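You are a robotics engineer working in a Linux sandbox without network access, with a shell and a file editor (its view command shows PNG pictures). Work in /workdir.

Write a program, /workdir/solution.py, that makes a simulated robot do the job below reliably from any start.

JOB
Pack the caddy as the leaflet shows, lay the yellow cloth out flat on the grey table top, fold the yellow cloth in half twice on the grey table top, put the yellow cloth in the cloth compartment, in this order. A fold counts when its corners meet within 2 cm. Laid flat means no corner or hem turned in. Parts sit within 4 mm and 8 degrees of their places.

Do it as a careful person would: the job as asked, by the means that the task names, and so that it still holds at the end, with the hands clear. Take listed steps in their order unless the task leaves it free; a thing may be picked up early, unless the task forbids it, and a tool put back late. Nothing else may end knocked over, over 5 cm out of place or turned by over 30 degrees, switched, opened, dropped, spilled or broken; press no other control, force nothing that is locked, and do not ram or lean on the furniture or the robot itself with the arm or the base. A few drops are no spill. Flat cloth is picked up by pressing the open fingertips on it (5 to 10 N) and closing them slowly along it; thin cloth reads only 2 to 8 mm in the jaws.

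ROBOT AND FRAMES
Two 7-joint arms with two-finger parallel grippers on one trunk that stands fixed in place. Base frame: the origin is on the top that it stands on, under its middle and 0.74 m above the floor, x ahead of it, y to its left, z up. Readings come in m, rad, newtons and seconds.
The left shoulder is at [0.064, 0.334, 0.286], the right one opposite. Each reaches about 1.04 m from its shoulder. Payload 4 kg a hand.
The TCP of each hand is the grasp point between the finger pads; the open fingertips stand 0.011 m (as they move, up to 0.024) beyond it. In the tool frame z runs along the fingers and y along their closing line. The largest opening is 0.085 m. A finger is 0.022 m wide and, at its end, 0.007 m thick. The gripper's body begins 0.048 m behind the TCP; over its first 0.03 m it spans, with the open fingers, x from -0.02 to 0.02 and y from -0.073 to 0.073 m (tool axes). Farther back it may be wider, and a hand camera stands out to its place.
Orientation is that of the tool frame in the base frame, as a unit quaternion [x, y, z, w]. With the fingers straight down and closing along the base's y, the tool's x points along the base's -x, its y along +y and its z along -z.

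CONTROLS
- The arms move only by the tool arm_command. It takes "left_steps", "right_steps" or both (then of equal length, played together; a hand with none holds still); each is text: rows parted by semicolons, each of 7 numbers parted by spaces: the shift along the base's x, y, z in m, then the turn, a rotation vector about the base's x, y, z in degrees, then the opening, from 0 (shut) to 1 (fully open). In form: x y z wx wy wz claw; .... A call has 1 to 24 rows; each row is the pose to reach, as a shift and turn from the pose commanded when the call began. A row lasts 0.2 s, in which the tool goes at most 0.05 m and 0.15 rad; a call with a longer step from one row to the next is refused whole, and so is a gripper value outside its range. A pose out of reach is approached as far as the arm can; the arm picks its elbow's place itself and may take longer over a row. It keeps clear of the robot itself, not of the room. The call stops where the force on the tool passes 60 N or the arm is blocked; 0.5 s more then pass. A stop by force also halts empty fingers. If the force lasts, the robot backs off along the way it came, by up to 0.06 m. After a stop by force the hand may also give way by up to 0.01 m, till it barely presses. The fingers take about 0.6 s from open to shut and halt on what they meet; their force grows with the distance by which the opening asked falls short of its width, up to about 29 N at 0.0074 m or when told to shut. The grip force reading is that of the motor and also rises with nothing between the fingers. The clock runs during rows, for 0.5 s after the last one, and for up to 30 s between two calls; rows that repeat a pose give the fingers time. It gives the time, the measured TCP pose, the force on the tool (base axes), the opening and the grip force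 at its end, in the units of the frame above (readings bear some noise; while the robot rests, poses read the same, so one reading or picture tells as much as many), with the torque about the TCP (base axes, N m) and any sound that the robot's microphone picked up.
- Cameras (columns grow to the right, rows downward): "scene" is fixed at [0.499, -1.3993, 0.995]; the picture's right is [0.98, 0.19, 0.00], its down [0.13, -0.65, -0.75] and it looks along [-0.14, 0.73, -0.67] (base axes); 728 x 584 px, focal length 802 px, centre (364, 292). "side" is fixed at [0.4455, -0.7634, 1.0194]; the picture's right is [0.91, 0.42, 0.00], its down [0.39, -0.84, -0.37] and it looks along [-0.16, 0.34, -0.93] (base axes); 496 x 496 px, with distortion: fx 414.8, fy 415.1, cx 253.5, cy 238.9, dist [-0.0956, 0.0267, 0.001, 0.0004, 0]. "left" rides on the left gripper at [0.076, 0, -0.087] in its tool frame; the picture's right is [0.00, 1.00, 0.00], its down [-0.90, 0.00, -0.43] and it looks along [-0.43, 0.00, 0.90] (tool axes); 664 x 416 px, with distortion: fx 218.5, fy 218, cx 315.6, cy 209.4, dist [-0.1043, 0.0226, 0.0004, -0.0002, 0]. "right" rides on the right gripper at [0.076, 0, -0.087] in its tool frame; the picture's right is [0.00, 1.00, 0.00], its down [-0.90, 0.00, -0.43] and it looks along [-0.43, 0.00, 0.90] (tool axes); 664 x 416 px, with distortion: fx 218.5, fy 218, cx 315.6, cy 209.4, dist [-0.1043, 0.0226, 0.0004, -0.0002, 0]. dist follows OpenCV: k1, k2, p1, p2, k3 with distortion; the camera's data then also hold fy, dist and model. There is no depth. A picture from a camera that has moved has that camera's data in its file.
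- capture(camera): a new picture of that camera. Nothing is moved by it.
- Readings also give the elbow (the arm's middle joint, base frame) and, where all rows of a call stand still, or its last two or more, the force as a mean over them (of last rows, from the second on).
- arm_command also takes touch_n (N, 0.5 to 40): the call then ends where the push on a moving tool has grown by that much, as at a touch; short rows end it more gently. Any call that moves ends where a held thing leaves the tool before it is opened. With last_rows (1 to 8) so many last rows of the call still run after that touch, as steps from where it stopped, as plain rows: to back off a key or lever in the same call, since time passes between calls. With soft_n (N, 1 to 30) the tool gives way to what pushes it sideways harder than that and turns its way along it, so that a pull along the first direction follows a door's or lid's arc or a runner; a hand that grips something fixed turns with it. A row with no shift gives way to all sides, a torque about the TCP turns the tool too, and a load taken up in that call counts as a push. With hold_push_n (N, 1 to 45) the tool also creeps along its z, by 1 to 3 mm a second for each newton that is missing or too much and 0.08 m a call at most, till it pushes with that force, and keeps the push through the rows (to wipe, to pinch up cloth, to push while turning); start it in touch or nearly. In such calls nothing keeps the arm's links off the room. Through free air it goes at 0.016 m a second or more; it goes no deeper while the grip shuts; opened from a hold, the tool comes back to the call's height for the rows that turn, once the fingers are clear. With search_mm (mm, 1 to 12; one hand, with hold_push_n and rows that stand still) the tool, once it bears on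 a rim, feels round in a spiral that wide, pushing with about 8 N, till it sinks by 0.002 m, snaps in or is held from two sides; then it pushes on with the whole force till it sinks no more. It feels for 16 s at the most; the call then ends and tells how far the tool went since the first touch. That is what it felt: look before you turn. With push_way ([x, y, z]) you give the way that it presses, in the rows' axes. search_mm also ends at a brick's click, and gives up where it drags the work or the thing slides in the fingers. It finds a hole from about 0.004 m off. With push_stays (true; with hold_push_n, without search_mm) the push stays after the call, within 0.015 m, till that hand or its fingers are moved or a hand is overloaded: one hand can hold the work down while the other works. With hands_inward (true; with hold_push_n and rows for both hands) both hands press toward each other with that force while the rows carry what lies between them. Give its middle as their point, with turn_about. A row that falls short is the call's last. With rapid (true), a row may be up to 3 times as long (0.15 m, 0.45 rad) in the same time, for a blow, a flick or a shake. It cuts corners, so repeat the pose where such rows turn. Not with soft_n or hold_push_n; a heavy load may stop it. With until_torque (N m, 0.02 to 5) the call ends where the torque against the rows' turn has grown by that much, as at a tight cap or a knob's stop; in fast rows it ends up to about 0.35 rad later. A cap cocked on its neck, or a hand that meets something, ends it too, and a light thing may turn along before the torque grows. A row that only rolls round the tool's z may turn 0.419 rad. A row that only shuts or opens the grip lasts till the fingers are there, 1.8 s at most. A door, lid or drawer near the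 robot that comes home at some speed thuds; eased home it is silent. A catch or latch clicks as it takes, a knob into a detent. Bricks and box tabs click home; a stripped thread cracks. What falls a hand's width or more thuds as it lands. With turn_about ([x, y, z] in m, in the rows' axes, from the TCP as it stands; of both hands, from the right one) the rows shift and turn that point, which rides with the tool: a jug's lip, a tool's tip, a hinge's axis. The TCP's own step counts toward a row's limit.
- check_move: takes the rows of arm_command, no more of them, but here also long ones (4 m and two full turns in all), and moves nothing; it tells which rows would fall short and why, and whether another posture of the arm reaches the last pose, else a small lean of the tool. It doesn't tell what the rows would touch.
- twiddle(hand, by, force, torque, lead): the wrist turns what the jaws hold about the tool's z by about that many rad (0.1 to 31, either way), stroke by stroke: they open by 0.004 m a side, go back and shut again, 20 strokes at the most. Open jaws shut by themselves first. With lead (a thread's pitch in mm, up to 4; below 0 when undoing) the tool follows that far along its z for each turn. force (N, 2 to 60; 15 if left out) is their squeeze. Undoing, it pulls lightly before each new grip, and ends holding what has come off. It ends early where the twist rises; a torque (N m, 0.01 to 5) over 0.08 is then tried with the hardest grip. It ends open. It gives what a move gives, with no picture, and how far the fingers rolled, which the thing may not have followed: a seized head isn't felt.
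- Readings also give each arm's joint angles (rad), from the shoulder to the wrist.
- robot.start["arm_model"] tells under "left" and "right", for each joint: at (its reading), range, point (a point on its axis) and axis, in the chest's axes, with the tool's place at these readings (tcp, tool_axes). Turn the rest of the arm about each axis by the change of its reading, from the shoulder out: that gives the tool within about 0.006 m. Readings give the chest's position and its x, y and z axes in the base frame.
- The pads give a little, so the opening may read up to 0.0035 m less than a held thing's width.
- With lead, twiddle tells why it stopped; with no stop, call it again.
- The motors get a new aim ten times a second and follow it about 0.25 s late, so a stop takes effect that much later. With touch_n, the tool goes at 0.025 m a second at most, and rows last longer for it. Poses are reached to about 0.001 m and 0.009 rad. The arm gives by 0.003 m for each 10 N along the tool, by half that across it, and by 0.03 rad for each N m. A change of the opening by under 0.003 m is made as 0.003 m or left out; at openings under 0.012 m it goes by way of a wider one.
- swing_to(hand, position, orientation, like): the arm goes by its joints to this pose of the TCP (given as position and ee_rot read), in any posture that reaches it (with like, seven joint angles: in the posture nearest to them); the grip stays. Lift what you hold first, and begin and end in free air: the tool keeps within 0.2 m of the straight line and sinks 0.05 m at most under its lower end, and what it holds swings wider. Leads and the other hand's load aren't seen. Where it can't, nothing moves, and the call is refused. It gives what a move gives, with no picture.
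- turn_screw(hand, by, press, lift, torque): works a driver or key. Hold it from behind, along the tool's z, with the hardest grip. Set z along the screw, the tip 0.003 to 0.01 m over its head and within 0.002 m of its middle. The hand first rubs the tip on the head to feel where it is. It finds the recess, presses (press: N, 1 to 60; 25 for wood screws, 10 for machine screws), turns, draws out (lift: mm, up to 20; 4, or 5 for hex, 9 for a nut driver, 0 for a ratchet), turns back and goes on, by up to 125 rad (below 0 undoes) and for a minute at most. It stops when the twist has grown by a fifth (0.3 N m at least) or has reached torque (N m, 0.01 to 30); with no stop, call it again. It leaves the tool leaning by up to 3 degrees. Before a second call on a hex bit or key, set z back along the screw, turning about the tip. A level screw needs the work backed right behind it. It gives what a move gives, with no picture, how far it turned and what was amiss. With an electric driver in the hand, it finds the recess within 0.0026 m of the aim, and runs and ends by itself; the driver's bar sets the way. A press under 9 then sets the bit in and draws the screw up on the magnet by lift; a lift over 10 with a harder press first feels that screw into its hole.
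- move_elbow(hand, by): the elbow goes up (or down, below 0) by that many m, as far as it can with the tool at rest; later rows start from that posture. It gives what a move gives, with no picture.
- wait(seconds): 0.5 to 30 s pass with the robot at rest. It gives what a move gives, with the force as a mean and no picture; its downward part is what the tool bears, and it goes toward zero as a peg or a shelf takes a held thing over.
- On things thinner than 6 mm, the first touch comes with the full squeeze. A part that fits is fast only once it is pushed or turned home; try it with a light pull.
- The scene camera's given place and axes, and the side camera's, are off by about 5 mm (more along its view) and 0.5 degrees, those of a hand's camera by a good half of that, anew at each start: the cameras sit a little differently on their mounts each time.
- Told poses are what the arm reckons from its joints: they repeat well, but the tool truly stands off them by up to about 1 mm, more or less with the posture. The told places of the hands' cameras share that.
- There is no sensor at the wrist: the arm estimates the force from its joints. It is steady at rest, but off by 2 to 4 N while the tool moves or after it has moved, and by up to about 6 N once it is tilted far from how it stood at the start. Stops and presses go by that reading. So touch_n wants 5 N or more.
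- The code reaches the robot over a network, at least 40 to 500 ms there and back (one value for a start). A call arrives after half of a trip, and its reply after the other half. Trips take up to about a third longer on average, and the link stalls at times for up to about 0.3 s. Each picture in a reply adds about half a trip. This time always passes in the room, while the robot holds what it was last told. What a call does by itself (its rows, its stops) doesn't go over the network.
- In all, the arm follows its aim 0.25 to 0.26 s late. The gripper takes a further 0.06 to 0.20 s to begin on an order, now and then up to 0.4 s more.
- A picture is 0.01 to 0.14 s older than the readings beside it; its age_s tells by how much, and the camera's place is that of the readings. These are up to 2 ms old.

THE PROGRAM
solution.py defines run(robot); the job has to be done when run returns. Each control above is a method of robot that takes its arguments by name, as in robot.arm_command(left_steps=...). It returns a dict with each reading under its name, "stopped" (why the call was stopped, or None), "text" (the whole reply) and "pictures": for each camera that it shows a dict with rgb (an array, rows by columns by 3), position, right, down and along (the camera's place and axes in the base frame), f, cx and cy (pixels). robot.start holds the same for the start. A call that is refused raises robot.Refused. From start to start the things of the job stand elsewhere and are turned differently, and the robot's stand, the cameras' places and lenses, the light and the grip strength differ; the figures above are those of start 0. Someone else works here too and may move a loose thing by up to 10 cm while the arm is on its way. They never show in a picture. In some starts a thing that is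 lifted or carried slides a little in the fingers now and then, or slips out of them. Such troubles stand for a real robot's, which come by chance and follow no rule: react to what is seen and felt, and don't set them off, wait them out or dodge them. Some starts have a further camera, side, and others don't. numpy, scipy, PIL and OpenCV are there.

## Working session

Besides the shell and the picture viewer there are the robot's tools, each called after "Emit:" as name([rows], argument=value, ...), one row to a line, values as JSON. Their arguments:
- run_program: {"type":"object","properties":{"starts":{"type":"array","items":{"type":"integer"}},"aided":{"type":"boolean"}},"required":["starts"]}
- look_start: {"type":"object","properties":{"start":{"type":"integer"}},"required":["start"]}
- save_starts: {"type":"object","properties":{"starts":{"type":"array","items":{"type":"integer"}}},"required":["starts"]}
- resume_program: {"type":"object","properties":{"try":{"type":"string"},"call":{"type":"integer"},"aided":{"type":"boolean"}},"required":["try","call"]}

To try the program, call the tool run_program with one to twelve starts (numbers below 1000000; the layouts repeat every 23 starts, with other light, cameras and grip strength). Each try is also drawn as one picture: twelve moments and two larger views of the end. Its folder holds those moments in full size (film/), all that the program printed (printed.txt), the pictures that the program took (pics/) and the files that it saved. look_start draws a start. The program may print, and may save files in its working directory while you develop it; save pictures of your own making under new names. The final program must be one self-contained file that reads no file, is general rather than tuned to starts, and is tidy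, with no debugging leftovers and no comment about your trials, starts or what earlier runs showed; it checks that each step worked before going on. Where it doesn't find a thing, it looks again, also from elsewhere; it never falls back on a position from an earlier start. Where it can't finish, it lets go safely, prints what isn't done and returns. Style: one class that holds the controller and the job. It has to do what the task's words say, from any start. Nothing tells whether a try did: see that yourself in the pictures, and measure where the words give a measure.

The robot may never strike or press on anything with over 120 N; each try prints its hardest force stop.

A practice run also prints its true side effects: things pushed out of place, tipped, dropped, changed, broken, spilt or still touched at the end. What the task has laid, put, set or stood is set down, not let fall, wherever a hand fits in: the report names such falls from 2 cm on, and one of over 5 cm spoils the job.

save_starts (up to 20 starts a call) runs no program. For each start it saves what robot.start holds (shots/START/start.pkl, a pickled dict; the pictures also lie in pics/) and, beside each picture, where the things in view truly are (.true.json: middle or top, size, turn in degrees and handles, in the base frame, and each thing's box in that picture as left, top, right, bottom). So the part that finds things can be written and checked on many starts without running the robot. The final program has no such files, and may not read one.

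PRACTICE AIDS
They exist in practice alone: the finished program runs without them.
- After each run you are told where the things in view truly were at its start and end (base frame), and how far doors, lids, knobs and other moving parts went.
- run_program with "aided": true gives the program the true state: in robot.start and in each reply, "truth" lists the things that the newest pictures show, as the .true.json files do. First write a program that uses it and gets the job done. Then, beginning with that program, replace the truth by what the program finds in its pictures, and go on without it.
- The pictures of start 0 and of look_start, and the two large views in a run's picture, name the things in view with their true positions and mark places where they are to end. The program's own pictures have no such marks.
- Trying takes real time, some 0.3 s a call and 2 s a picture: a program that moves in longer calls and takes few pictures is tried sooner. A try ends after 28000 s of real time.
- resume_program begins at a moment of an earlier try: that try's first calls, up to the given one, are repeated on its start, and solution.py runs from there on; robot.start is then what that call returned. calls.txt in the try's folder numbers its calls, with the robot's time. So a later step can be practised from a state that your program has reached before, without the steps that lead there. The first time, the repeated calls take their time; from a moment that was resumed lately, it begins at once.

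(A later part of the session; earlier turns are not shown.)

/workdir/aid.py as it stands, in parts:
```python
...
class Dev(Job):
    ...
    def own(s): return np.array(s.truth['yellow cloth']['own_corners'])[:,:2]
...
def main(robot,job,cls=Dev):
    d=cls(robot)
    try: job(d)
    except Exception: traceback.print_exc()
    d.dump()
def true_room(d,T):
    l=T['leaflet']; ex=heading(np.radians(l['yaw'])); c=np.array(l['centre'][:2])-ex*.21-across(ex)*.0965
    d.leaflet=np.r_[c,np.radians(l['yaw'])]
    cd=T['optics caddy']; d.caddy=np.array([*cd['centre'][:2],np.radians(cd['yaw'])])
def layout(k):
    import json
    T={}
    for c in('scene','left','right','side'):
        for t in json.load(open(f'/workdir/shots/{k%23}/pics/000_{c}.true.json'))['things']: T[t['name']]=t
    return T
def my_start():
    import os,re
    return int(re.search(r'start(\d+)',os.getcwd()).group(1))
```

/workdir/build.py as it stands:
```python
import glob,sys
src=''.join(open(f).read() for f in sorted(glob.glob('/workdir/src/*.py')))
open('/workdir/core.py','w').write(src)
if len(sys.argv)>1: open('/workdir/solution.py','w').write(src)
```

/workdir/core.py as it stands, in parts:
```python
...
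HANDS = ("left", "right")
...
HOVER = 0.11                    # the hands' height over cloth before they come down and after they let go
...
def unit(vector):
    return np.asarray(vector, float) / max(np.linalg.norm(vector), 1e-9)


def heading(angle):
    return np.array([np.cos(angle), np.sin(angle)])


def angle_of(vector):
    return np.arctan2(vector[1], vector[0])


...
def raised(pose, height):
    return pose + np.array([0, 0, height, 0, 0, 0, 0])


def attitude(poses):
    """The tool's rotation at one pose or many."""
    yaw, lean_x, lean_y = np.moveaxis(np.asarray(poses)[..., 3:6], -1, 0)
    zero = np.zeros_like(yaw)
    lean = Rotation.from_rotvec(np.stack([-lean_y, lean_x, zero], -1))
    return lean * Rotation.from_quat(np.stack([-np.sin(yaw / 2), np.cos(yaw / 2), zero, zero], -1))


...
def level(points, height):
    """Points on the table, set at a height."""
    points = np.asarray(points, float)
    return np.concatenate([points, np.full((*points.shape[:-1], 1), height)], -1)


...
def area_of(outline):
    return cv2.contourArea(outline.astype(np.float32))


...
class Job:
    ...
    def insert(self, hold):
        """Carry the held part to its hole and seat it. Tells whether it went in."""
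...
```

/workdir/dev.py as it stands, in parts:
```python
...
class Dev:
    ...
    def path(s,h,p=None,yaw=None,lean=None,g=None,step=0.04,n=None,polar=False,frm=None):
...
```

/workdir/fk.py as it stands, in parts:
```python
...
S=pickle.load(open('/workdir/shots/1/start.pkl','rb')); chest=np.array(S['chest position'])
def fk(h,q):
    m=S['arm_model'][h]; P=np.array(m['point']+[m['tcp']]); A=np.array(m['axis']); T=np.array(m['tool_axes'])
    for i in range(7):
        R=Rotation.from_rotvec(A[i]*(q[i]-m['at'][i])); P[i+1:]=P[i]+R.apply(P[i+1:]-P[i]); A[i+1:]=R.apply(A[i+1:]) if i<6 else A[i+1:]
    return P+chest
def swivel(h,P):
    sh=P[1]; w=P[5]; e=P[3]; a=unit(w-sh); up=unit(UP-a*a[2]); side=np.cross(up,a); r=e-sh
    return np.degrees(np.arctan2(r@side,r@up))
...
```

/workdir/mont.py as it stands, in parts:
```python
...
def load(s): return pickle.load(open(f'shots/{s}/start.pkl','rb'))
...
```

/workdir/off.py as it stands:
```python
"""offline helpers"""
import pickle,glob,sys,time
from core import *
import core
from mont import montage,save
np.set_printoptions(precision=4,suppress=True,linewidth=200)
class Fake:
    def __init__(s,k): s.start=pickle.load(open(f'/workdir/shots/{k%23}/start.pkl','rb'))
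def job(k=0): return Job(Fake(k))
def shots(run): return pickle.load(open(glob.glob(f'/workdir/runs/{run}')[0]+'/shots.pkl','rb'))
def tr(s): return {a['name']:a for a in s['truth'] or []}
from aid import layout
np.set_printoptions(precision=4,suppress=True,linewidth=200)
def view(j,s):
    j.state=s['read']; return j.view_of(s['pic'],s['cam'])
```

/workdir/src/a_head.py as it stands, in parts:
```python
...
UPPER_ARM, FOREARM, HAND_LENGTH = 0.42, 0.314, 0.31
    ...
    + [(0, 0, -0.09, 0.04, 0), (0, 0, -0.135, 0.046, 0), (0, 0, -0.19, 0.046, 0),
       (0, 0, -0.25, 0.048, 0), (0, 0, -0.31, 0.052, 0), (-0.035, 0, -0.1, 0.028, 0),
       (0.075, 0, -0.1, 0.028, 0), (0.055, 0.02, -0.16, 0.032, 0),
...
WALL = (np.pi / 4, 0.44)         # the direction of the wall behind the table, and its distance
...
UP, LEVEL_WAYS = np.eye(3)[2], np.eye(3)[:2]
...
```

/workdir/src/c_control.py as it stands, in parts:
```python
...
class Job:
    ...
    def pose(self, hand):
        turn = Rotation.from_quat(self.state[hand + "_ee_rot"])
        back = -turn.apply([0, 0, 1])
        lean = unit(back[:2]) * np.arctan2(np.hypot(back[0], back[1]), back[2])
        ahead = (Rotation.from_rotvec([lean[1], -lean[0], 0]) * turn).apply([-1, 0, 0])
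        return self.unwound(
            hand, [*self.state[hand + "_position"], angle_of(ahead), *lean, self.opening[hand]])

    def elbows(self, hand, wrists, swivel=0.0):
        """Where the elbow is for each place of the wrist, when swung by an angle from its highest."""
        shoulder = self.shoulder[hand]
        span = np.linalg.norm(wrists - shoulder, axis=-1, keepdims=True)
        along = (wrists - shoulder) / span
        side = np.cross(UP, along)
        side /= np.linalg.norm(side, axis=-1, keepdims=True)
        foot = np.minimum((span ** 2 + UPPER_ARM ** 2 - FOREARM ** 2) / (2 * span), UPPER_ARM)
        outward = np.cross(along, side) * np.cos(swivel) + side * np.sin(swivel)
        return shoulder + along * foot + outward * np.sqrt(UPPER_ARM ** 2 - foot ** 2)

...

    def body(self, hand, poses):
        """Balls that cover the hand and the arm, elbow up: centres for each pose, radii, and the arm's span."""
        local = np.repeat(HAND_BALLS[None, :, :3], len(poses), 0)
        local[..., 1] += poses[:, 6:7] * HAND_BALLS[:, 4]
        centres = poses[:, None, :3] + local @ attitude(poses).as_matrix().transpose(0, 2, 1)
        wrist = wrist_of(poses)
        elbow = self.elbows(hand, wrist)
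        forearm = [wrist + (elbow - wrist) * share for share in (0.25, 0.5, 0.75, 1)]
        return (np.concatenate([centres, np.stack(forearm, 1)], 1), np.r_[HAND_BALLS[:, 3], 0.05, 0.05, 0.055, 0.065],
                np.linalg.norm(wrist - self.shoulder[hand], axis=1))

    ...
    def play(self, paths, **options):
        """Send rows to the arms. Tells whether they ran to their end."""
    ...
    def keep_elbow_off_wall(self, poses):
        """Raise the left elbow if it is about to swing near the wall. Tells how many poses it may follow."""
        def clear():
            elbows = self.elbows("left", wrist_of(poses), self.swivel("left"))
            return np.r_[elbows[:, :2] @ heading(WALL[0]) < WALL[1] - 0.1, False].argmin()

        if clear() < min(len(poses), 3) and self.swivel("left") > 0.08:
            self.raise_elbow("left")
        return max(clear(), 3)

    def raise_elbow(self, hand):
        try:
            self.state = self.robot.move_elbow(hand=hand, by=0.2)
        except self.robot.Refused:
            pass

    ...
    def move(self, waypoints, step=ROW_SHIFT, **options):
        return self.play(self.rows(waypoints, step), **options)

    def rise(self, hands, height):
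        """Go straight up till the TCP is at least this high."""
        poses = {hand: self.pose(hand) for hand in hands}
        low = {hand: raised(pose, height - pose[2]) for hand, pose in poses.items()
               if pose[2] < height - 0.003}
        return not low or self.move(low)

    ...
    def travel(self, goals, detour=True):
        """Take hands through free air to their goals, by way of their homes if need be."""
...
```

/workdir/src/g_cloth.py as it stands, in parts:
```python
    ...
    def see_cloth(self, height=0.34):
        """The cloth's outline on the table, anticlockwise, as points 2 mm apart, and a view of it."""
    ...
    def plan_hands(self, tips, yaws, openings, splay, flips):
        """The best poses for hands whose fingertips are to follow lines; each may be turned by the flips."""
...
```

View /workdir/v/a.png

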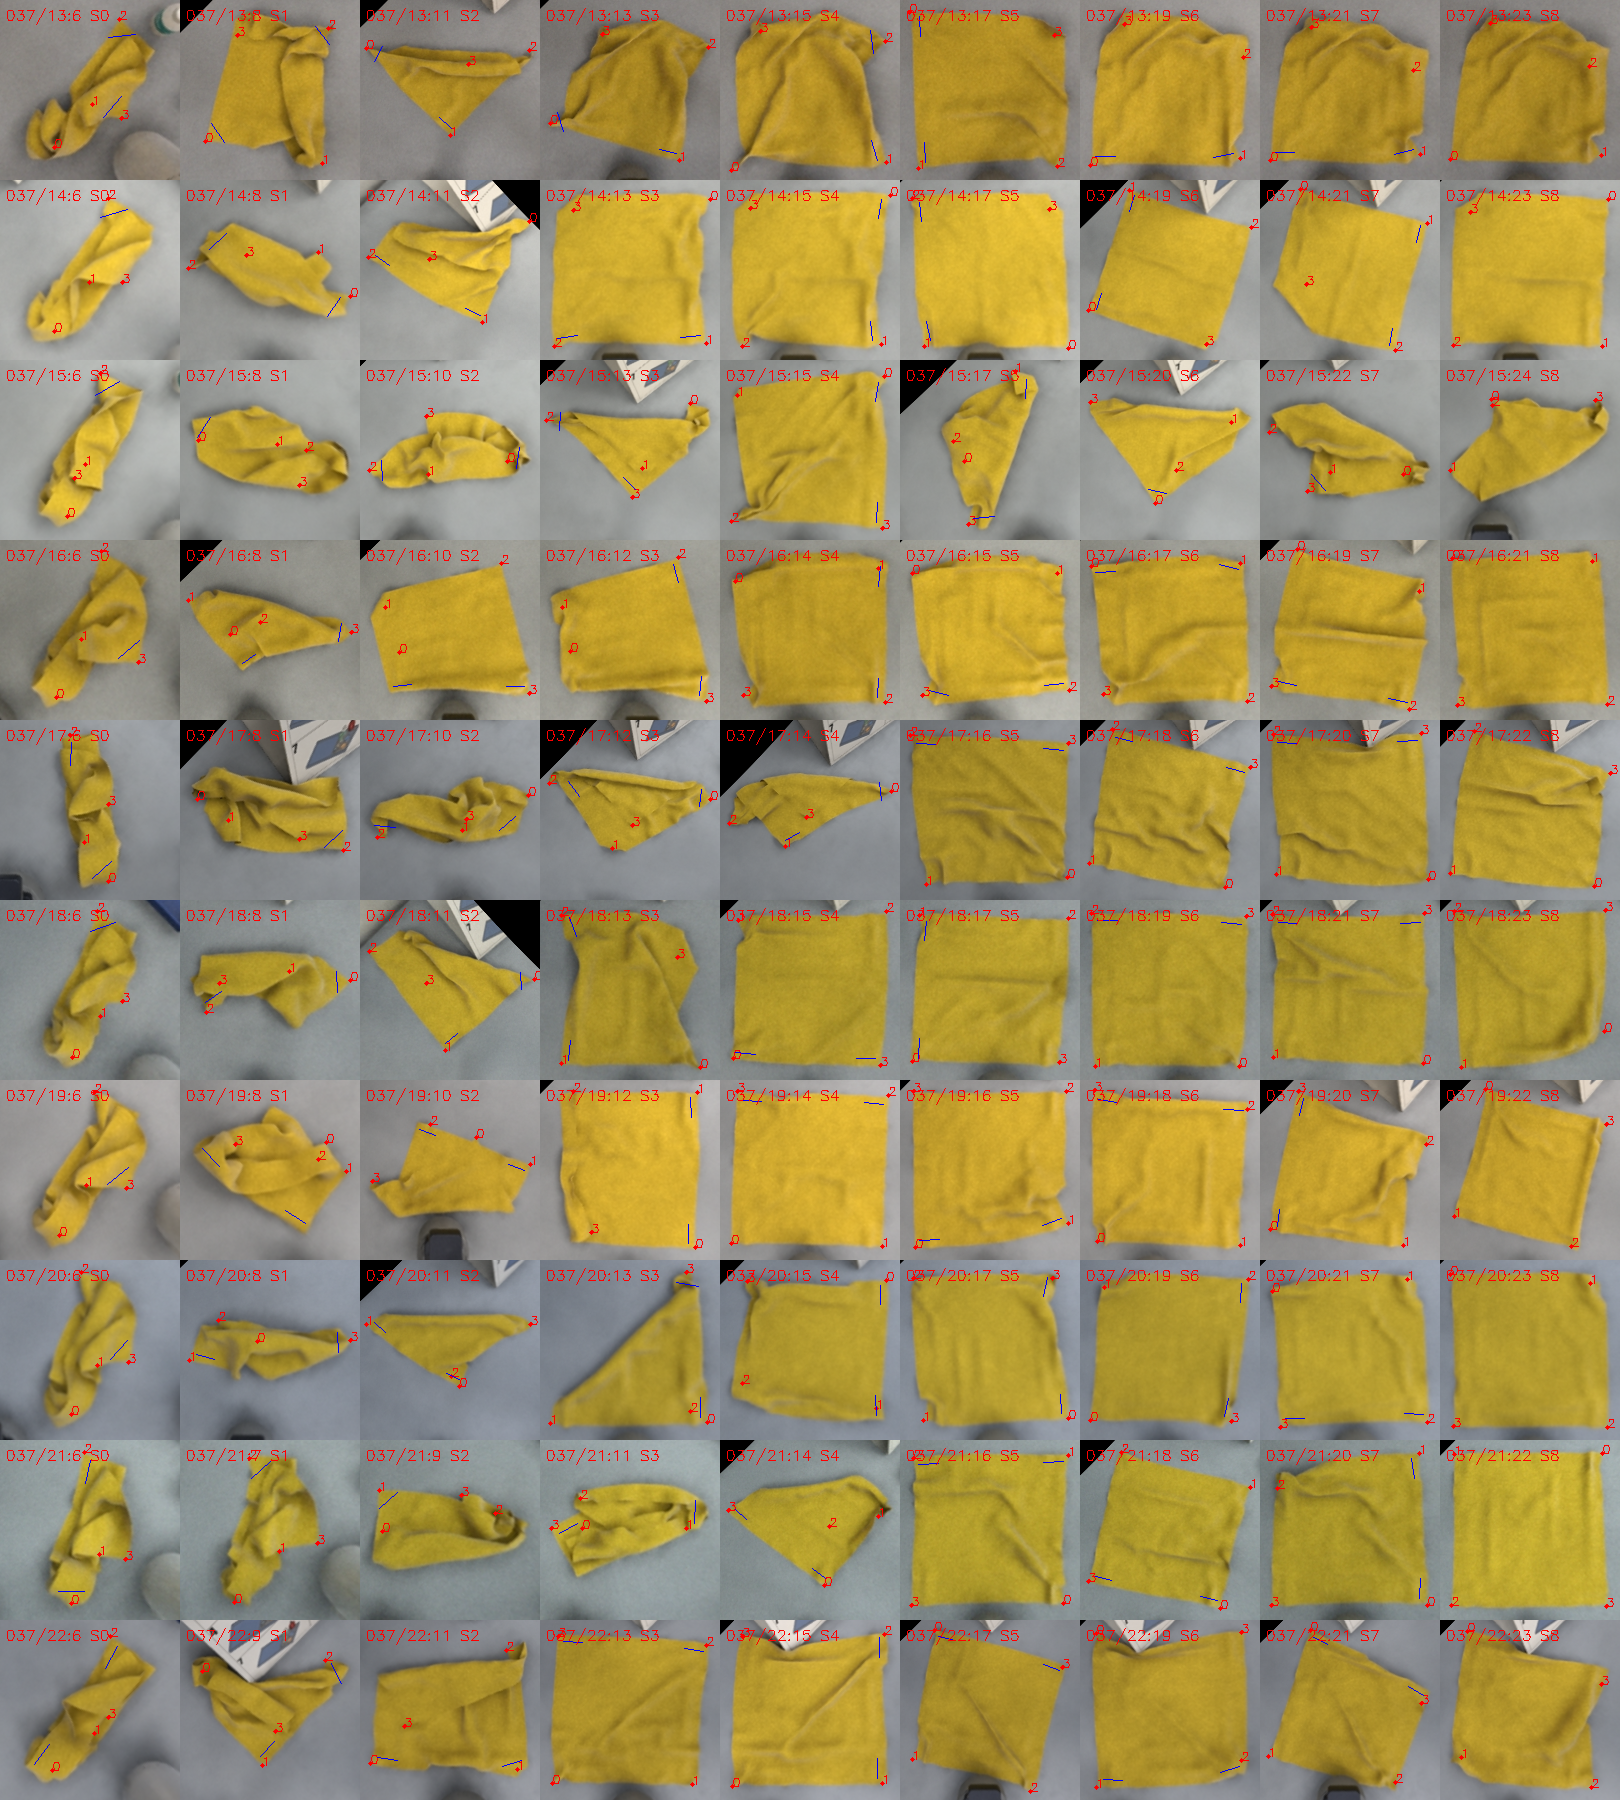

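```bash
cd /workdir && cat pk.py; for k in 13 14 16 20 22; do cat runs/037_start$k/printed.txt | head -3; echo; done; grep -l -i blocked runs/037*/log.txt; for f in runs/037*/log.txt; do grep ' l n=' $f | grep -o 'ev=[0-9.-]*' | cut -d= -f2 | sort -n | tail -1; done
```

```text
"""pk.py cols size run:tagregex ... crop round the cloth"""
import sys,re,glob
from off import *
ims=[];lab=[]; N=int(sys.argv[2])
for a in sys.argv[3:]:
    r,pat=a.split(':'); r=r.split('/'); run=glob.glob(f'runs/{r[0]}_start{r[1] if len(r)>1 else "*"}')
    for rr in sorted(run):
      for i,s in enumerate(pickle.load(open(rr+'/shots.pkl','rb'))):
        if (pat[0].isdigit() and str(i) in pat.split(',')) or (not pat[0].isdigit() and re.search(pat,s['tag'])):
            im=s['pic']['rgb']; h=cv2.cvtColor(im,cv2.COLOR_RGB2HSV); m=((h[...,0]>17)&(h[...,0]<32)&(h[...,1]>125)&(h[...,2]>50)).astype(np.uint8)
            m=cv2.morphologyEx(m,cv2.MORPH_OPEN,np.ones((3,3),np.uint8)); n,l,st,_=cv2.connectedComponentsWithStats(cv2.dilate(m,np.ones((15,15),np.uint8)))
            if n<2: continue
            x,y,w,hh,_=st[1+st[1:,4].argmax()]; R=max(w,hh)//2+8; c=(x+w//2+R,y+hh//2+R)
            im=cv2.copyMakeBorder(im,R,R,R,R,cv2.BORDER_CONSTANT)[c[1]-R:c[1]+R,c[0]-R:c[0]+R]
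            ims.append(cv2.resize(im,(N,N),interpolation=cv2.INTER_CUBIC if 2*R<N else cv2.INTER_AREA)); lab.append(f"{rr[5:8]}/{rr[14:]}:{i} {s['tag']}")
save('v/a.png',montage(ims,int(sys.argv[1]),lab))
S0 a0.21 #0[32] s11 f0 d2 shake | S1 a0.49 #0[02] s35 f0 d6 shake | S2 a0.46 #0[10] s21 f165 d6 | S3 a0.74 #0[10] s22 f180 d0 shake | S4 a0.73 #0[12] s20 f180 d0 | S5 a0.92 #0[01] s20 f180 d6 shake | S6 a0.85 #0[01] s19 f180 d6 shake | S7 a0.82 #0[01] s19 f180 d0 shake | S8 a0.82 
S0 a0.20 #0[2] s0 f90 d0 | S1 a0.29 #0[--] s26 f0 d4 shake | S2 a0.53 #0[12] s20 f180 d4 | S3 a0.91 #0[21] s20 f180 d4 | S4 a0.90 #0[01] s20 f180 d4 | S5 a0.96 #0[21] s20 f-15 d4 | S6 a0.97 #0[10] s20 f-15 d4 | S7 a0.92 #0[21] s20 f180 d4 | S8 a0.96 
S0 a0.24 #3[3] s0 f-90 d0 shake | S1 a0.41 #0[3-] s24 f180 d6 shake | S2 a0.80 #0[3-] s22 f180 d0 shake | S3 a0.74 #0[23] s20 f180 d6 shake | S4 a0.88 #0[12] s0 f180 d6 FAIL| S5 a0.85 #0[23] s19 f180 d0 | S6 a0.90 #0[01] s20 f-15 d6 | S7 a0.88 #0[32] s20 f180 d6 | S8 a0.95 
S0 a0.24 #1[3] s0 f-90 d0 shake | S1 a0.29 #0[13] s34 f0 d6 | S2 a0.45 #0[10] s20 f180 d0 shake | S3 a0.50 #0[03] s20 f0 d6 | S4 a0.84 #0[0-] s18 f180 d6 | S5 a0.93 #0[03] s20 f180 d0 | S6 a0.95 #0[23] s20 f180 d0 | S7 a0.95 #0[23] s20 f180 d6 shake | S8 a0.99 
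S0 a0.19 #0[2-] s26 f0 d6 shake | S1 a0.32 #0[1-] s17 f-90 d0 shake | S2 a0.61 #0[01] s20 f180 d0 shake | S3 a0.94 #0[32] s20 f0 d6 | S4 a0.89 #0[12] s20 f165 d6 | S5 a0.93 #0[30] s20 f0 d6 | S6 a0.91 #1[1-] s19 f165 d6 | S7 a0.87 #0[-0] s20 f-15 d4 | S8 a0.84 
runs/037_start16/log.txt
runs/037_start17/log.txt
runs/037_start20/log.txt
0.38
0.39
0.37
0.39
0.39
0.37
0.36
0.38
0.39
0.33
```

```bash
cd /workdir && grep -i -B2 blocked runs/037*/log.txt | cut -c1-260; python3 pk.py 8 200 '037/13:hang' '037/14:hang' '037/16:hang' '037/20:hang' '037/22:hang'
```

```text
runs/037_start16/log.txt-[51]  t=124 rt=6 l n=6 p=[0.4272, 0.0988, 0.3402] F=[-3.0, 1.4, 0.7] w=0.002 g=19.3 q=[0.5, 0.2, -0.2, 1.5, 0.2, 1.3, 2.1] ev=0.31 
runs/037_start16/log.txt-[51]  t=124 rt=6 r n=6 p=[0.4245, -0.1407, 0.3386] F=[-1.2, 0.2, -0.5] w=0.002 g=8.8 q=[0.1, 0.3, -0.5, 1.5, 0.1, 1.4, 0.5] ev=-0.11 
runs/037_start16/log.txt:[52]  t=129 rt=20 l n=24 p=[0.1175, 0.1018, 0.0464] F=[-2.5, 0.1, 1.5] w=0.002 g=19.5 q=[0.4, 0.7, -0.5, 2.4, -0.4, 0.3, 2.4] ev=0.39 stopped in row 24 (left hand): the arm was blocked (upper arm on something outside); the commanded p
runs/037_start16/log.txt:[52]  t=129 rt=20 r n=24 p=[0.1025, -0.1339, 0.044] F=[-0.9, -0.1, 0.0] w=0.002 g=8.9 q=[0.9, 0.6, -0.5, 2.3, 0.4, 0.6, -0.6] ev=0.05 stopped in row 24 (left hand): the arm was blocked (upper arm on something outside); the commanded p
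--
runs/037_start17/log.txt-[26]  t=63 rt=13 l n=8 p=[0.0525, -0.1368, 0.0264] F=[2.8, -0.9, 10.8] w=0.0075 g=4.6 q=[1.4, 0.7, -0.1, 2.0, -0.6, 0.3, -1.6] ev=0.13 
runs/037_start17/log.txt-[26]  t=63 rt=13 r n=8 p=[0.2171, -0.0924, 0.0269] F=[-0.3, -0.8, 7.2] w=0.002 g=26.7 q=[0.8, 0.6, -0.3, 2.4, 0.6, 0.2, -0.1] ev=0.04 
runs/037_start17/log.txt:[27]  t=63 rt=4 l n=2 p=[0.0524, -0.1367, 0.027] F=[2.0, -0.3, 1.7] w=0.0072 g=3.8 q=[1.4, 0.7, -0.1, 2.0, -0.6, 0.3, -1.6] ev=0.13 stopped in row 1 (left hand): the arm was blocked (forearm on the other arm); the commanded pose is 
runs/037_start17/log.txt:[27]  t=63 rt=4 r n=2 p=[0.2171, -0.0924, 0.0272] F=[-1.2, -0.3, 2.3] w=0.002 g=26.6 q=[0.8, 0.6, -0.3, 2.4, 0.6, 0.2, -0.1] ev=0.04 stopped in row 1 (left hand): the arm was blocked (forearm on the other arm); the commanded pose is 
--
runs/037_start20/log.txt-[92]  t=220 rt=4 l n=1 p=[0.0631, 0.0666, 0.3408] F=[0.8, -0.2, 0.1] w=0.0022 g=12.5 q=[0.3, -0.4, -0.6, 2.0, -0.5, 1.3, 1.0] ev=0.20 
runs/037_start20/log.txt-[92]  t=220 rt=4 r n=1 p=[0.064, -0.14, 0.3389] F=[-1.0, 1.7, 0.2] w=0.0022 g=19.1 q=[1.3, -0.3, -0.1, 2.0, -0.0, 1.4, 1.6] ev=-0.29 
runs/037_start20/log.txt:[93]  t=227 rt=29 l n=24 p=[0.4034, 0.0536, 0.0426] F=[0.8, -0.5, 1.1] w=0.0022 g=12.1 q=[0.4, 0.7, -0.4, 1.9, 0.4, 0.6, 0.8] ev=0.38 stopped in row 24 (left hand): the arm was blocked (upper arm on something outside); the commanded p
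runs/037_start20/log.txt:[93]  t=227 rt=29 r n=24 p=[0.4022, -0.139, 0.031] F=[-1.2, 1.5, -1.1] w=0.0022 g=19.2 q=[0.6, 0.6, 0.1, 2.0, -0.2, 0.5, 2.7] ev=0.06 stopped in row 24 (left hand): the arm was blocked (upper arm on something outside); the commanded p
```

View /workdir/v/a.png

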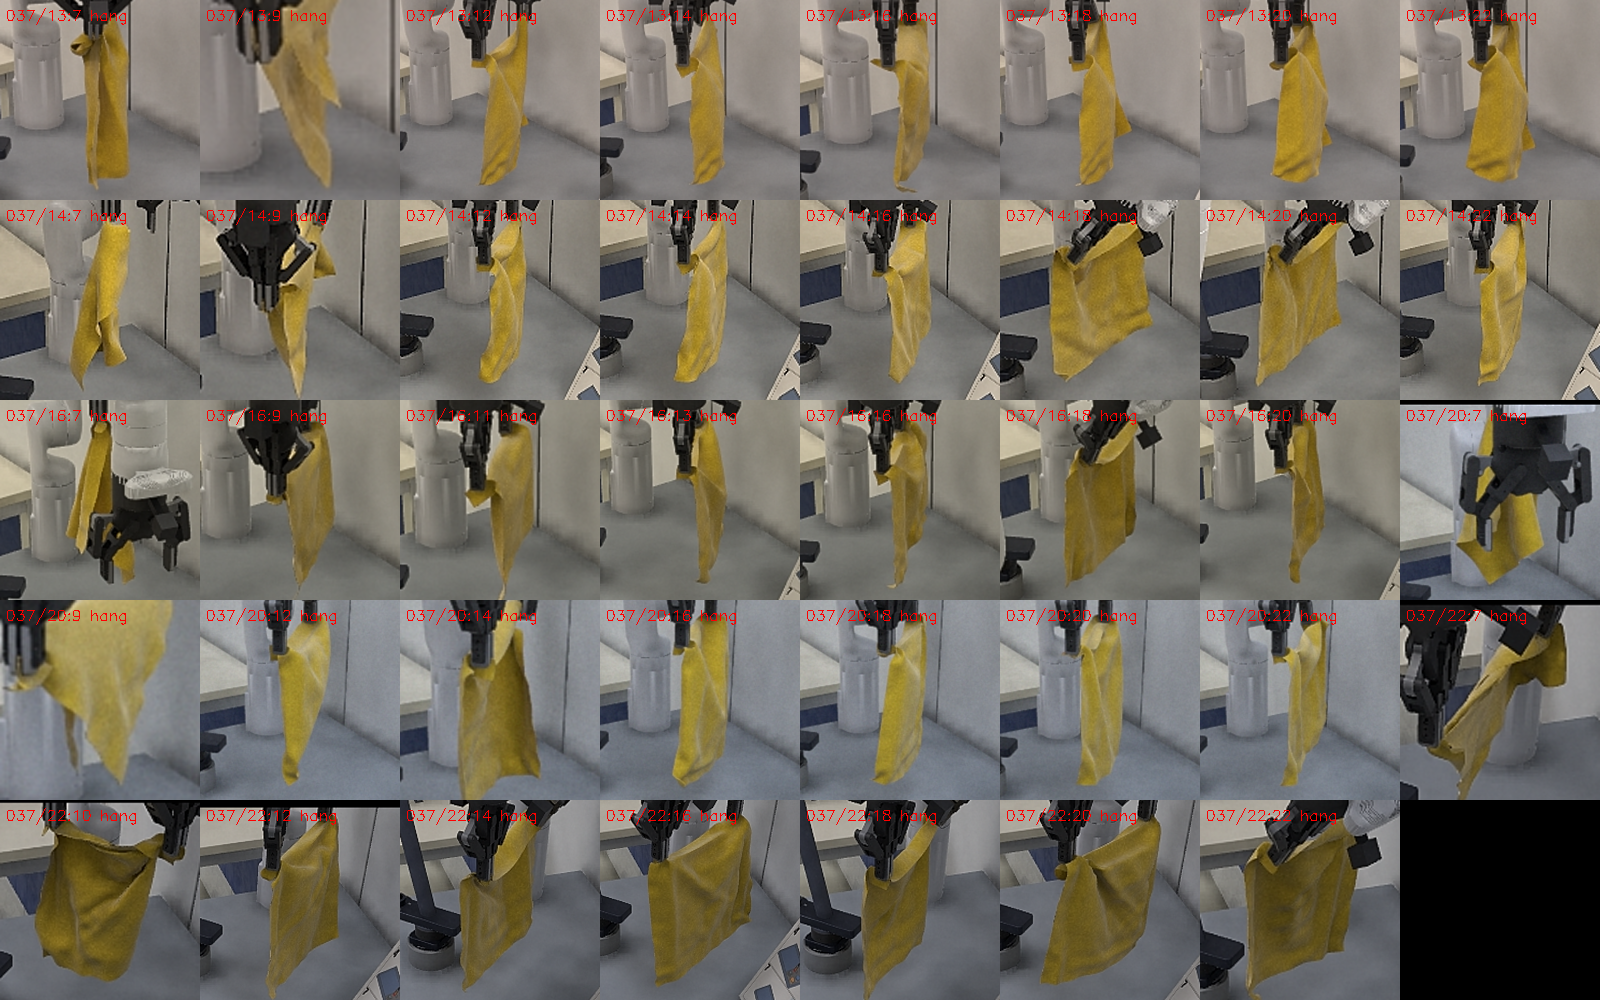

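```bash
cd /workdir && cat fk.py; cat dry.py | head -70; cat dryrun.py; sed -n 45,60p runs/037_start16/calls.txt | cut -c1-200; ls runs/037_start16
```

```text
import pickle,re,sys,glob
from off import *
S=pickle.load(open('/workdir/shots/1/start.pkl','rb')); chest=np.array(S['chest position'])
def fk(h,q):
    m=S['arm_model'][h]; P=np.array(m['point']+[m['tcp']]); A=np.array(m['axis']); T=np.array(m['tool_axes'])
    for i in range(7):
        R=Rotation.from_rotvec(A[i]*(q[i]-m['at'][i])); P[i+1:]=P[i]+R.apply(P[i+1:]-P[i]); A[i+1:]=R.apply(A[i+1:]) if i<6 else A[i+1:]
    return P+chest
def swivel(h,P):
    sh=P[1]; w=P[5]; e=P[3]; a=unit(w-sh); up=unit(UP-a*a[2]); side=np.cross(up,a); r=e-sh
    return np.degrees(np.arctan2(r@side,r@up))
if __name__=='__main__':
  for f in sorted(sum([glob.glob(f'runs/{a}/log.txt') for a in sys.argv[2:]],[])):
    h=sys.argv[1]; out=[]
    for l in open(f):
        m=re.search(r'^\[(\d+)\].* ([lr]) n=(\d+) p=(\[.*?\]).*q=(\[.*?\]) ?(.*)',l)
        if m and m[2]==h[0]:
            P=fk(h,eval(m[5])); out.append(f"{swivel(h,P):.0f}/{(P[3,0]+P[3,1])/2**.5*100:.0f}"+('!' if 'block' in m[6] else ''))
    print(f,' '.join(out))
from off import *
class R:
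    class Refused(Exception): pass
    def __init__(s,j): s.j=j
    def arm_command(s,**k):
        j=s.j; st=dict(j.state)
        for h in HANDS:
            if h+'_steps' in k:
                T=np.array([r.split() for r in k[h+'_steps'].split(';')],float); assert len(T)<=24
                assert np.linalg.norm(np.diff(np.r_[np.zeros((1,3)),T[:,:3]],axis=0),axis=1).max()<(.15 if k.get('rapid') else .05)
                r=T[-1]; st[h+'_position']=list(st[h+'_position']+r[:3]); st[h+'_ee_rot']=list((Rotation.from_rotvec(r[3:6],degrees=True)*Rotation.from_quat(st[h+'_ee_rot'])).as_quat()); st[h+'_width']=max(r[6]*.085,.002)
                st[h+'_elbow']=j.elbows(h,np.array(st[h+'_position'])-Rotation.from_quat(st[h+'_ee_rot']).apply([0,0,.31]))
        st['stopped']=None; return st
    def swing_to(s,**k): return s.j.state
    move_elbow=wait=swing_to
"""dry run of solution.py: kinematic robot, stored cloth pictures. usage: dryrun.py start run/start:index ..."""
import os,sys,copy
from ca import *
import dry,aid,solution
from aid import true_room
st=int(sys.argv[1]); ST=[]
for a in sys.argv[2:]:
    r,ix=a.split(':'); S=shots(r.replace('/','_start')); ST+=[S[int(i)] for i in ix.split(',')]
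class Rob(dry.R):
    start=Fake(st).start
    def capture(s,camera): return {'pictures':{camera:ST[0]['pic']},'truth':ST[0]['truth']}
    def arm_command(s,**k):
        r=dry.R.arm_command(s,**k); r.pop('truth',None); return r
rob=Rob(None); it=itertools.cycle(ST)
def survey(d): true_room(d,layout(st)); rob.j=d; d.cloth=np.array([[.15,-.18]]); d.rise(HANDS,.36); d.go_home()
def see(d,*a,**k):
    s=next(it); keep=d.state; d.state=s['read']; d.mount['right']=s['mount']; v=d.view_of(s['pic'],'right'); d.state=keep
    d.rise(HANDS,HOVER); d.go_home(); d.truth.update(tr(s)); d.shots.append(dict(s)); d.cloth=s['outline']; return s['outline'],v
core.Job.survey=survey; core.Job.see_cloth=see; core.Job.pack_part=lambda *a,**k:True; core.Job.pack=lambda *a,**k:True
os.makedirs(f'/tmp/dry_start{st}',exist_ok=True); os.chdir(f'/tmp/dry_start{st}'); solution.run(rob)
45 113.0 s arm_command
46 117.1 s arm_command
47 117.9 s arm_command
48 119.0 s arm_command
49 121.6 s arm_command
50 121.7 s capture
51 123.7 s arm_command
52 129.0 s arm_command
53 130.9 s move_elbow
54 131.9 s arm_command
55 134.1 s arm_command
56 135.0 s move_elbow
57 136.0 s arm_command
58 139.1 s arm_command
59 141.1 s arm_command
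60 143.4 s swing_to
calls.txt
film
film.png
log.txt
pics
printed.txt
shots.pkl
solution.py
```

```bash
cd /workdir && cat > t14.py <<'E'
from fk import *
J=job()
def full(h,q):
    m=S['arm_model'][h]; P=np.array(m['point']+[m['tcp']]); A=np.array(m['axis']); T=Rotation.identity()
    for i in range(7):
        R=Rotation.from_rotvec(A[i]*(q[i]-m['at'][i])); P[i+1:]=P[i]+R.apply(P[i+1:]-P[i]); T=R*T
        if i<6: A[i+1:]=R.apply(A[i+1:])
    return P+chest,A,T
def dls(h,q,q1,n=12):
    P0,_,T0=full(h,q); P1,_,T1=full(h,q1); q=np.array(q,float); W=[]
    for s in np.linspace(0,1,n+1)[1:]:
        p=P0[7]+(P1[7]-P0[7])*s; T=Rotation.from_rotvec((T1*T0.inv()).as_rotvec()*s)*T0
        for _ in range(2):
            P,A,Tc=full(h,q); Jm=np.r_[np.cross(A,P[7]-P[:7]).T,A.T]
            q+=np.linalg.pinv(Jm)@np.r_[p-P[7],(T*Tc.inv()).as_rotvec()]
        W.append(full(h,q)[0][5])
    return full(h,q)[0],W
v=lambda e:(e[0]+e[1])/2**.5
rows=[]
for f in sorted(glob.glob('runs/037*/log.txt')):
    prev=None
    for l in open(f):
        m=re.search(r'^\[(\d+)\] (\w*) .* l n=(\d+) p=(\[.*?\]).*q=(\[.*?\]) ev=(\S+) ?(.*)',l)
        if not m: continue
        q=eval(m[5]); ev=float(m[6])
        if prev and not m[2] and int(m[3])>=12 and ev>.28:
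            P0=full('left',prev)[0]; P1=full('left',q)[0]; P,W=dls('left',prev,q); e=P0[3]; ang=np.radians(np.arange(-90,91))[:,None]
            for w in W: ring=J.elbows('left',w,ang); e=ring[np.linalg.norm(ring-e,axis=1).argmin()]
            c=J.elbows('left',P1[5],np.radians(swivel('left',P0)))
            rows.append((v(P0[3]),ev,v(P1[3]),v(c),v(e),v(P[3]),swivel('left',P0),swivel('left',P1),swivel('left',P)))
        prev=q
R=np.array(rows); print(len(R)); 
for k,n in((3,'const'),(4,'minmove'),(5,'dls')): d=R[:,k]-R[:,2]; print(n,d.mean().round(3),d.std().round(3),d.min().round(3),d.max().round(3))
print(R[R[:,1]>.35].round(2))
E
python3 t14.py
```

```text
88
const -0.044 0.047 -0.216 0.044
minmove -0.033 0.048 -0.197 0.103
dls -0.004 0.009 -0.045 0.023
[[  0.27   0.36   0.37   0.27   0.29   0.32  -4.22  13.49   5.1 ]
 [  0.28   0.39   0.39   0.27   0.29   0.38  -0.12  22.79  19.9 ]
 [  0.26   0.37   0.37   0.21   0.24   0.37 -20.25  10.55  11.09]
 [  0.3    0.39   0.38   0.3    0.3    0.38   3.42  19.12  18.79]
 [  0.28   0.39   0.39   0.3    0.31   0.39  -0.07  16.94  16.66]
 [  0.27   0.37   0.38   0.26   0.27   0.37 -12.29  11.87   9.06]
 [  0.2    0.38   0.38   0.17   0.24   0.38 -28.99  15.47  15.74]
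 [  0.34   0.36   0.36   0.28   0.3    0.35   8.37  22.5   20.67]
 [  0.25   0.38   0.38   0.24   0.28   0.37 -17.21  11.87  10.08]]
```

```bash
cd /workdir && cat > /tmp/a.py <<'E'
import sys; sys.path.insert(0,'/workdir')
from fk import *
J=job()
L=fk('left',[1.4, 0.7, -0.1, 2.0, -0.6, 0.3, -1.6]); R=fk('right',[0.8, 0.6, -0.3, 2.4, 0.6, 0.2, -0.1])
print(L.round(3));print(R.round(3))
print(J.elbows('left',L[5]),J.elbows('right',R[5]))
def seg(P): return np.concatenate([np.linspace(P[a],P[b],11) for a,b in((1,3),(3,5),(5,7))])
D=np.linalg.norm(seg(L)[:,None]-seg(R),axis=2); print(D.min(),np.unravel_index(D.argmin(),D.shape))
E
python3 /tmp/a.py; sed -n 1,200p runs/037_start17/log.txt | grep -E '^\[(2[0-9]|30)\]' | cut -c1-200
```

```text
[[ 0.06   0.33   0.158]
 [ 0.065  0.331  0.286]
 [ 0.095  0.198  0.447]
 [ 0.111  0.064  0.608]
 [ 0.101 -0.027  0.421]
 [ 0.099 -0.073  0.325]
 [ 0.064 -0.108  0.165]
 [ 0.034 -0.138  0.03 ]]
[[ 0.06  -0.33   0.158]
 [ 0.064 -0.334  0.286]
 [ 0.151 -0.253  0.46 ]
 [ 0.229 -0.165  0.634]
 [ 0.21  -0.115  0.432]
 [ 0.203 -0.092  0.329]
 [ 0.195 -0.088  0.162]
 [ 0.188 -0.084  0.02 ]]
[0.0862 0.0622 0.6084] [ 0.1771 -0.1355  0.6392]
0.10578345420744455 (np.int64(21), np.int64(21))
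[20]  t=46 rt=4 l n=13 p=[0.2994, 0.1658, 0.3597] F=[0.4, 0.0, 0.9] w=0.0853 g=0.0 q=[0.7, -0.1, 0.1, 1.7, 0.0, 1.4, 0.8] ev=0.28 
[20]  t=46 rt=4 r n=13 p=[0.3458, -0.3738, 0.3598] F=[1.0, -0.1, -0.7] w=0.0853 g=0.0 q=[0.5, -0.1, 0.6, 1.8, 0.0, 1.5, -0.9] ev=-0.22 
[21] swing t=49 rt=3 r n=1 p=[0.3454, -0.3743, 0.3602] F=[-0.5, 0.1, -0.3] w=0.0853 g=0.2 q=[-0.2, -0.1, -0.0, 1.7, 0.0, 1.5, -0.8] ev=-0.21 
[22]  t=53 rt=5 l n=18 p=[0.0569, -0.1343, 0.1101] F=[1.2, -0.4, 0.7] w=0.0397 g=0.0 q=[1.4, 0.5, 0.0, 1.9, -0.5, 0.6, -1.7] ev=0.15 
[22]  t=53 rt=5 r n=18 p=[0.3491, -0.3403, 0.334] F=[0.1, -0.5, 0.2] w=0.0803 g=0.0 q=[-0.1, -0.0, -0.1, 1.8, 0.0, 1.4, -0.7] ev=-0.21 
[23]  t=58 rt=5 l n=17 p=[0.0567, -0.1351, 0.1104] F=[0.1, 0.3, 1.3] w=0.0397 g=0.0 q=[1.4, 0.5, 0.0, 1.9, -0.5, 0.6, -1.7] ev=0.15 
[23]  t=58 rt=5 r n=17 p=[0.2342, -0.0918, 0.1094] F=[-0.6, -1.1, 0.1] w=0.036 g=0.1 q=[0.5, 0.4, -0.6, 2.3, 0.4, 0.6, 0.2] ev=-0.05 
[24]  t=59 rt=5 l n=4 p=[0.0576, -0.1345, 0.0281] F=[1.6, -0.3, 3.0] w=0.0397 g=0.2 q=[1.3, 0.7, -0.1, 2.0, -0.6, 0.4, -1.6] ev=0.14 
[24]  t=59 rt=5 r n=4 p=[0.2316, -0.0916, 0.0272] F=[-0.3, -0.2, 0.7] w=0.036 g=0.0 q=[0.7, 0.6, -0.3, 2.4, 0.6, 0.3, -0.0] ev=0.04 
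[25]  t=60 rt=4 l n=2 p=[0.0563, -0.1347, 0.0257] F=[1.1, -0.2, 2.4] w=0.0397 g=0.3 q=[1.3, 0.7, -0.1, 2.0, -0.6, 0.3, -1.6] ev=0.13 
[25]  t=60 rt=4 r n=2 p=[0.2312, -0.0915, 0.0253] F=[-1.4, -1.5, 8.7] w=0.0365 g=1.1 q=[0.7, 0.6, -0.3, 2.4, 0.6, 0.3, -0.0] ev=0.04 
[26]  t=63 rt=13 l n=8 p=[0.0525, -0.1368, 0.0264] F=[2.8, -0.9, 10.8] w=0.0075 g=4.6 q=[1.4, 0.7, -0.1, 2.0, -0.6, 0.3, -1.6] ev=0.13 
[26]  t=63 rt=13 r n=8 p=[0.2171, -0.0924, 0.0269] F=[-0.3, -0.8, 7.2] w=0.002 g=26.7 q=[0.8, 0.6, -0.3, 2.4, 0.6, 0.2, -0.1] ev=0.04 
[27]  t=63 rt=4 l n=2 p=[0.0524, -0.1367, 0.027] F=[2.0, -0.3, 1.7] w=0.0072 g=3.8 q=[1.4, 0.7, -0.1, 2.0, -0.6, 0.3, -1.6] ev=0.13 stopped in row 1 (left hand): the arm was blocked (forearm on the ot
[27]  t=63 rt=4 r n=2 p=[0.2171, -0.0924, 0.0272] F=[-1.2, -0.3, 2.3] w=0.002 g=26.6 q=[0.8, 0.6, -0.3, 2.4, 0.6, 0.2, -0.1] ev=0.04 stopped in row 1 (left hand): the arm was blocked (forearm on the o
[28]  t=68 rt=29 l n=17 p=[0.0794, -0.0748, 0.3381] F=[1.5, -0.5, 2.2] w=0.0035 g=30.0 q=[1.7, 0.2, 0.2, 1.5, -0.1, 1.4, -1.7] ev=0.20 
[28]  t=68 rt=29 r n=17 p=[0.2422, -0.1054, 0.3381] F=[0.6, -1.1, -0.3] w=0.002 g=26.7 q=[0.2, -0.0, -0.7, 1.8, -0.0, 1.4, 0.3] ev=-0.21 
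[29]  t=72 rt=24 l n=17 p=[0.2312, 0.0893, 0.3385] F=[1.1, -1.6, -0.8] w=0.0035 g=29.9 q=[1.4, -0.0, 0.4, 1.8, 0.0, 1.4, 0.4] ev=0.29 
[29]  t=72 rt=24 r n=17 p=[0.2009, -0.0794, 0.3417] F=[0.0, -2.4, 1.6] w=0.002 g=27.0 q=[0.0, 0.1, -0.6, 1.8, -0.4, 1.5, -1.1] ev=-0.18 
[30]  t=75 rt=17 l n=18 p=[0.2351, 0.1106, 0.3387] F=[1.7, -3.2, 1.0] w=0.0035 g=30.5 q=[1.4, -0.1, 0.5, 1.8, 0.0, 1.4, 0.4] ev=0.30 stopped in row 13 (right hand): the force on the tool changed by as
[30]  t=75 rt=17 r n=18 p=[0.1958, -0.1007, 0.3414] F=[1.2, 2.0, 0.9] w=0.002 g=26.6 q=[-0.0, 0.0, -0.6, 1.8, -0.4, 1.5, -1.0] ev=-0.20 stopped in row 13 (right hand): the force on the tool changed by
```

```bash
cd /workdir && cp -r src src_bak_037 && python3 - <<'E'
import re
p='src/c_control.py'; s=open(p).read()
a=s.index('    def elbows(self, hand, wrists, swivel=0.0):'); b=s.index('    def body(self, hand, poses):')
s=s[:a]+'''    def elbows(self, hand, wrists):
        """Where the elbow is at its highest for each place of the wrist."""
        shoulder = self.shoulder[hand]
        span = np.linalg.norm(wrists - shoulder, axis=-1, keepdims=True)
        along = (wrists - shoulder) / span
        outward = UP - along * along[..., 2:]
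        outward /= np.linalg.norm(outward, axis=-1, keepdims=True)
        foot = np.minimum((span ** 2 + UPPER_ARM ** 2 - FOREARM ** 2) / (2 * span), UPPER_ARM)
        return shoulder + along * foot + outward * np.sqrt(UPPER_ARM ** 2 - foot ** 2)

    def links(self, hand, angles):
        """Points on the joints' axes and the TCP, and the axes, at joint angles."""
        model = self.robot.start["arm_model"][hand]
        points, axes = np.array([*model["point"], model["tcp"]]), np.array(model["axis"])
        for joint, angle in enumerate(angles - model["at"]):
            turn = Rotation.from_rotvec(axes[joint] * angle).as_matrix().T
            points[joint:] = points[joint] + (points[joint:] - points[joint]) @ turn
            axes[joint:] = axes[joint:] @ turn
        return points, axes

    def elbow_track(self, hand, poses):
        """Where the elbow will be along poses, as the arm follows them with the least motion of its joints."""
        angles, poses = np.array(self.state[hand + "_joint angles"]), np.r_[[self.pose(hand)], poses]
        turns = attitude(poses[1:]) * attitude(poses[:-1]).inv()
        track = []
        for step in np.c_[np.diff(poses[:, :3], axis=0), turns.as_rotvec()].tolist() + [np.zeros(6)]:
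            points, axes = self.links(hand, angles)
            track.append(points[3])
            angles += np.linalg.pinv(np.c_[np.cross(axes, points[7] - points[:7]), axes].T, 0.01) @ step
        return self.state[hand + "_elbow"] + np.array(track[1:]) - track[0]

'''+s[b:]
a=s.index('        def clear():\n            elbows = self.elbows("left"'); b=s.index('    def raise_elbow')
s=s[:a]+'''        def clear():
            nearness = np.r_[[self.state["left_elbow"]], self.elbow_track("left", poses)][:, :2] @ heading(WALL[0])
            return np.r_[nearness[1:] < max(WALL[1] - 0.09, nearness[0] + 0.002), False].argmin()

        if clear() < min(len(poses), 4):
            self.raise_elbow("left")
        return max(clear(), 2)

'''+s[b:]
open(p,'w').write(s)
p='src/a_head.py'; s=open(p).read()
s=s.replace('(0, 0, -0.31, 0.052, 0)','(0, 0, -0.31, 0.062, 0)')
open(p,'w').write(s)
p='dry.py'; s=open(p).read(); print(s.count('elbows'))
E
python3 build.py; cat > /tmp/a.py <<'E'
import sys; sys.path.insert(0,'/workdir')
from off import *
import time
J=job(); S=shots('037_start16'); s=[x for x in S if x['n']==50][0]; J.state=s['read']
p=J.pose('left'); print(p, J.state['left_elbow'])
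t=time.time(); q=np.linspace(p,np.r_[.1175,.1018,.0464,p[3],0,0,0],24); print((J.elbow_track('left',q)[:,:2]@heading(np.pi/4)).round(2),time.time()-t)
E
python3 /tmp/a.py; python3 - <<'E'
import pickle
for k in (14,18,13):
    S=pickle.load(open(f'/workdir/runs/037_start{k}/shots.pkl','rb')); print(k,[(s['tag'],s['n']) for s in S if 'outline' in s])
E
```

```text
1
[ 0.2489  0.0988  0.3401  0.3039 -0.1365 -0.0472  0.085 ] [0.046, 0.3479, 0.706]
[0.28 0.28 0.28 0.28 0.28 0.28 0.28 0.28 0.28 0.28 0.28 0.28 0.28 0.28 0.28 0.28 0.28 0.28 0.27 0.27 0.26 0.25 0.24 0.22] 0.007189273834228516
14 [('S0', 20), ('S1', 38), ('S2', 60), ('S3', 83), ('S4', 103), ('S5', 121), ('S6', 140), ('S7', 159), ('S8', 178)]
18 [('S0', 18), ('S1', 37), ('S2', 58), ('S3', 78), ('S4', 98), ('S5', 116), ('S6', 136), ('S7', 154), ('S8', 172)]
13 [('S0', 18), ('S1', 38), ('S2', 60), ('S3', 77), ('S4', 95), ('S5', 117), ('S6', 136), ('S7', 154), ('S8', 172)]
```

```bash
cd /workdir && cat >> src/g_cloth.py <<'E'

    def stroke(self, hold, start, end, force=4):
        """Hold the cloth down at a point with one hand while the other's fingertips stroke it."""
        count = int(np.linalg.norm(end - start) / 0.008) + 2
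        lines = level([np.tile(hold, (count, 1)), np.linspace(start, end, count)], 0)
        yaws = np.full(count, angle_of(end - start))
        plans = [self.plan_hands(dict(zip(hands, lines)), dict.fromkeys(hands, yaws), dict.fromkeys(hands, 0.008), 0, (0, np.pi))
                 for hands in itertools.permutations(HANDS)]
        _, margin, paths = max(plans, key=lambda plan: plan[0])
        holder, stroker = paths
        for path in paths.values():
            path[:, 6] = 0.008
        self.rise(HANDS, HOVER)
        if margin < 0 or not self.travel({hand: raised(path[0], HOVER - path[0][2]) for hand, path in paths.items()}):
            return False
        self.move({hand: [raised(path[0], 0.015), raised(path[0], 0.004)] for hand, path in paths.items()}, 0.03)
        self.play({holder: [self.pose(holder)] * 2}, hold_push_n=15, push_stays=True)
        self.play({stroker: [self.pose(stroker)] * 2}, hold_push_n=force)
        self.play({stroker: raised(paths[stroker], self.pose(stroker)[2] - paths[stroker][0, 2])}, hold_push_n=force)
        self.rise(HANDS, HOVER)
        return True
E
python3 build.py; cat > solution.py <<'E'
import sys; sys.path.insert(0,'/workdir')
from lab import *
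def see(d,tag):
    d.tag=tag; o,v=d.see_cloth(); d.tag=''; d.shots[-1]['outline']=o
    print(f"{tag} a{area_of(o)/.285**2:.2f}",end=' ')
    return o,v
def job(d):
    true_room(d,layout(my_start())); d.cloth=np.array([[.22,0]])
    o,v=see(d,'S0'); C=d.own()
    u=unit(C[0]-C[2]); print(d.stroke(C[2]+u*.04,C[0]-u*.08,C[0]+u*.02))
    o,v=see(d,'S1'); C=d.own()
    u=unit(C[0]-C[1]); n=unit(C[2]-C[1])*.02; print(d.stroke(C[1]+u*.03+n,C[0]-u*.06+n,C[0]+u*.02+n))
    o,v=see(d,'S2'); C=d.own()
    u=unit(C[3]-C[1]); e=o[((o-C[1])@u).argmax()]; e=C[1]+u*((e-C[1])@u); print(d.stroke(C[1]+u*.04,e-u*.012,e-u*.07,6))
    o,v=see(d,'S3'); 
    print(d.stroke(C[1]+u*.04,e-u*.1,e+u*.04))
    o,v=see(d,'S4'); 
def run(robot): main(robot,job)
E
python3 dryrun.py 14 037/14:13
```

```text
Traceback (most recent call last):
  File "/workdir/aid.py", line 40, in main
    try: job(d)
         ~~~^^^
  File "/workdir/solution.py", line 9, in job
    o,v=see(d,'S0'); C=d.own()
        ~~~^^^^^^^^
  File "/workdir/solution.py", line 4, in see
    d.tag=tag; o,v=d.see_cloth(); d.tag=''; d.shots[-1]['outline']=o
                   ~~~~~~~~~~~^^
  File "/workdir/dryrun.py", line 18, in see
    d.rise(HANDS,HOVER); d.go_home(); d.truth.update(tr(s)); d.shots.append(dict(s)); d.cloth=s['outline']; return s['outline'],v
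                         ~~~~~~~~~^^
  File "/workdir/core.py", line 505, in go_home
    return any(all(self.travel({hand: self.home(hand) for hand in hands}, False) for hands in order)
  File "/workdir/core.py", line 505, in <genexpr>
    return any(all(self.travel({hand: self.home(hand) for hand in hands}, False) for hands in order)
               ~~~^^^^^^^^^^^^^^^^^^^^^^^^^^^^^^^^^^^^^^^^^^^^^^^^^^^^^^^^^^^^^^^^^^^^^^^^^^^^^^^^^^
  File "/workdir/core.py", line 505, in <genexpr>
    return any(all(self.travel({hand: self.home(hand) for hand in hands}, False) for hands in order)
                   ~~~~~~~~~~~^^^^^^^^^^^^^^^^^^^^^^^^^^^^^^^^^^^^^^^^^^^^^^^^^^
  File "/workdir/core.py", line 498, in travel
    played = self.play(paths)
  File "/workdir/core.py", line 412, in play
    self.state = self.robot.arm_command(**steps, **options)
                 ~~~~~~~~~~~~~~~~~~~~~~^^^^^^^^^^^^^^^^^^^^
  File "/workdir/aid.py", line 11, in g
    t=time.time(); r=f(**kw); s.n+=1; j=s._j
                     ~^^^^^^
  File "/workdir/dryrun.py", line 13, in arm_command
    r=dry.R.arm_command(s,**k); r.pop('truth',None); return r
  File "/workdir/dry.py", line 6, in arm_command
    j=s.j; st=dict(j.state)
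                   ^^^^^^^
AttributeError: 'NoneType' object has no attribute 'state'
```

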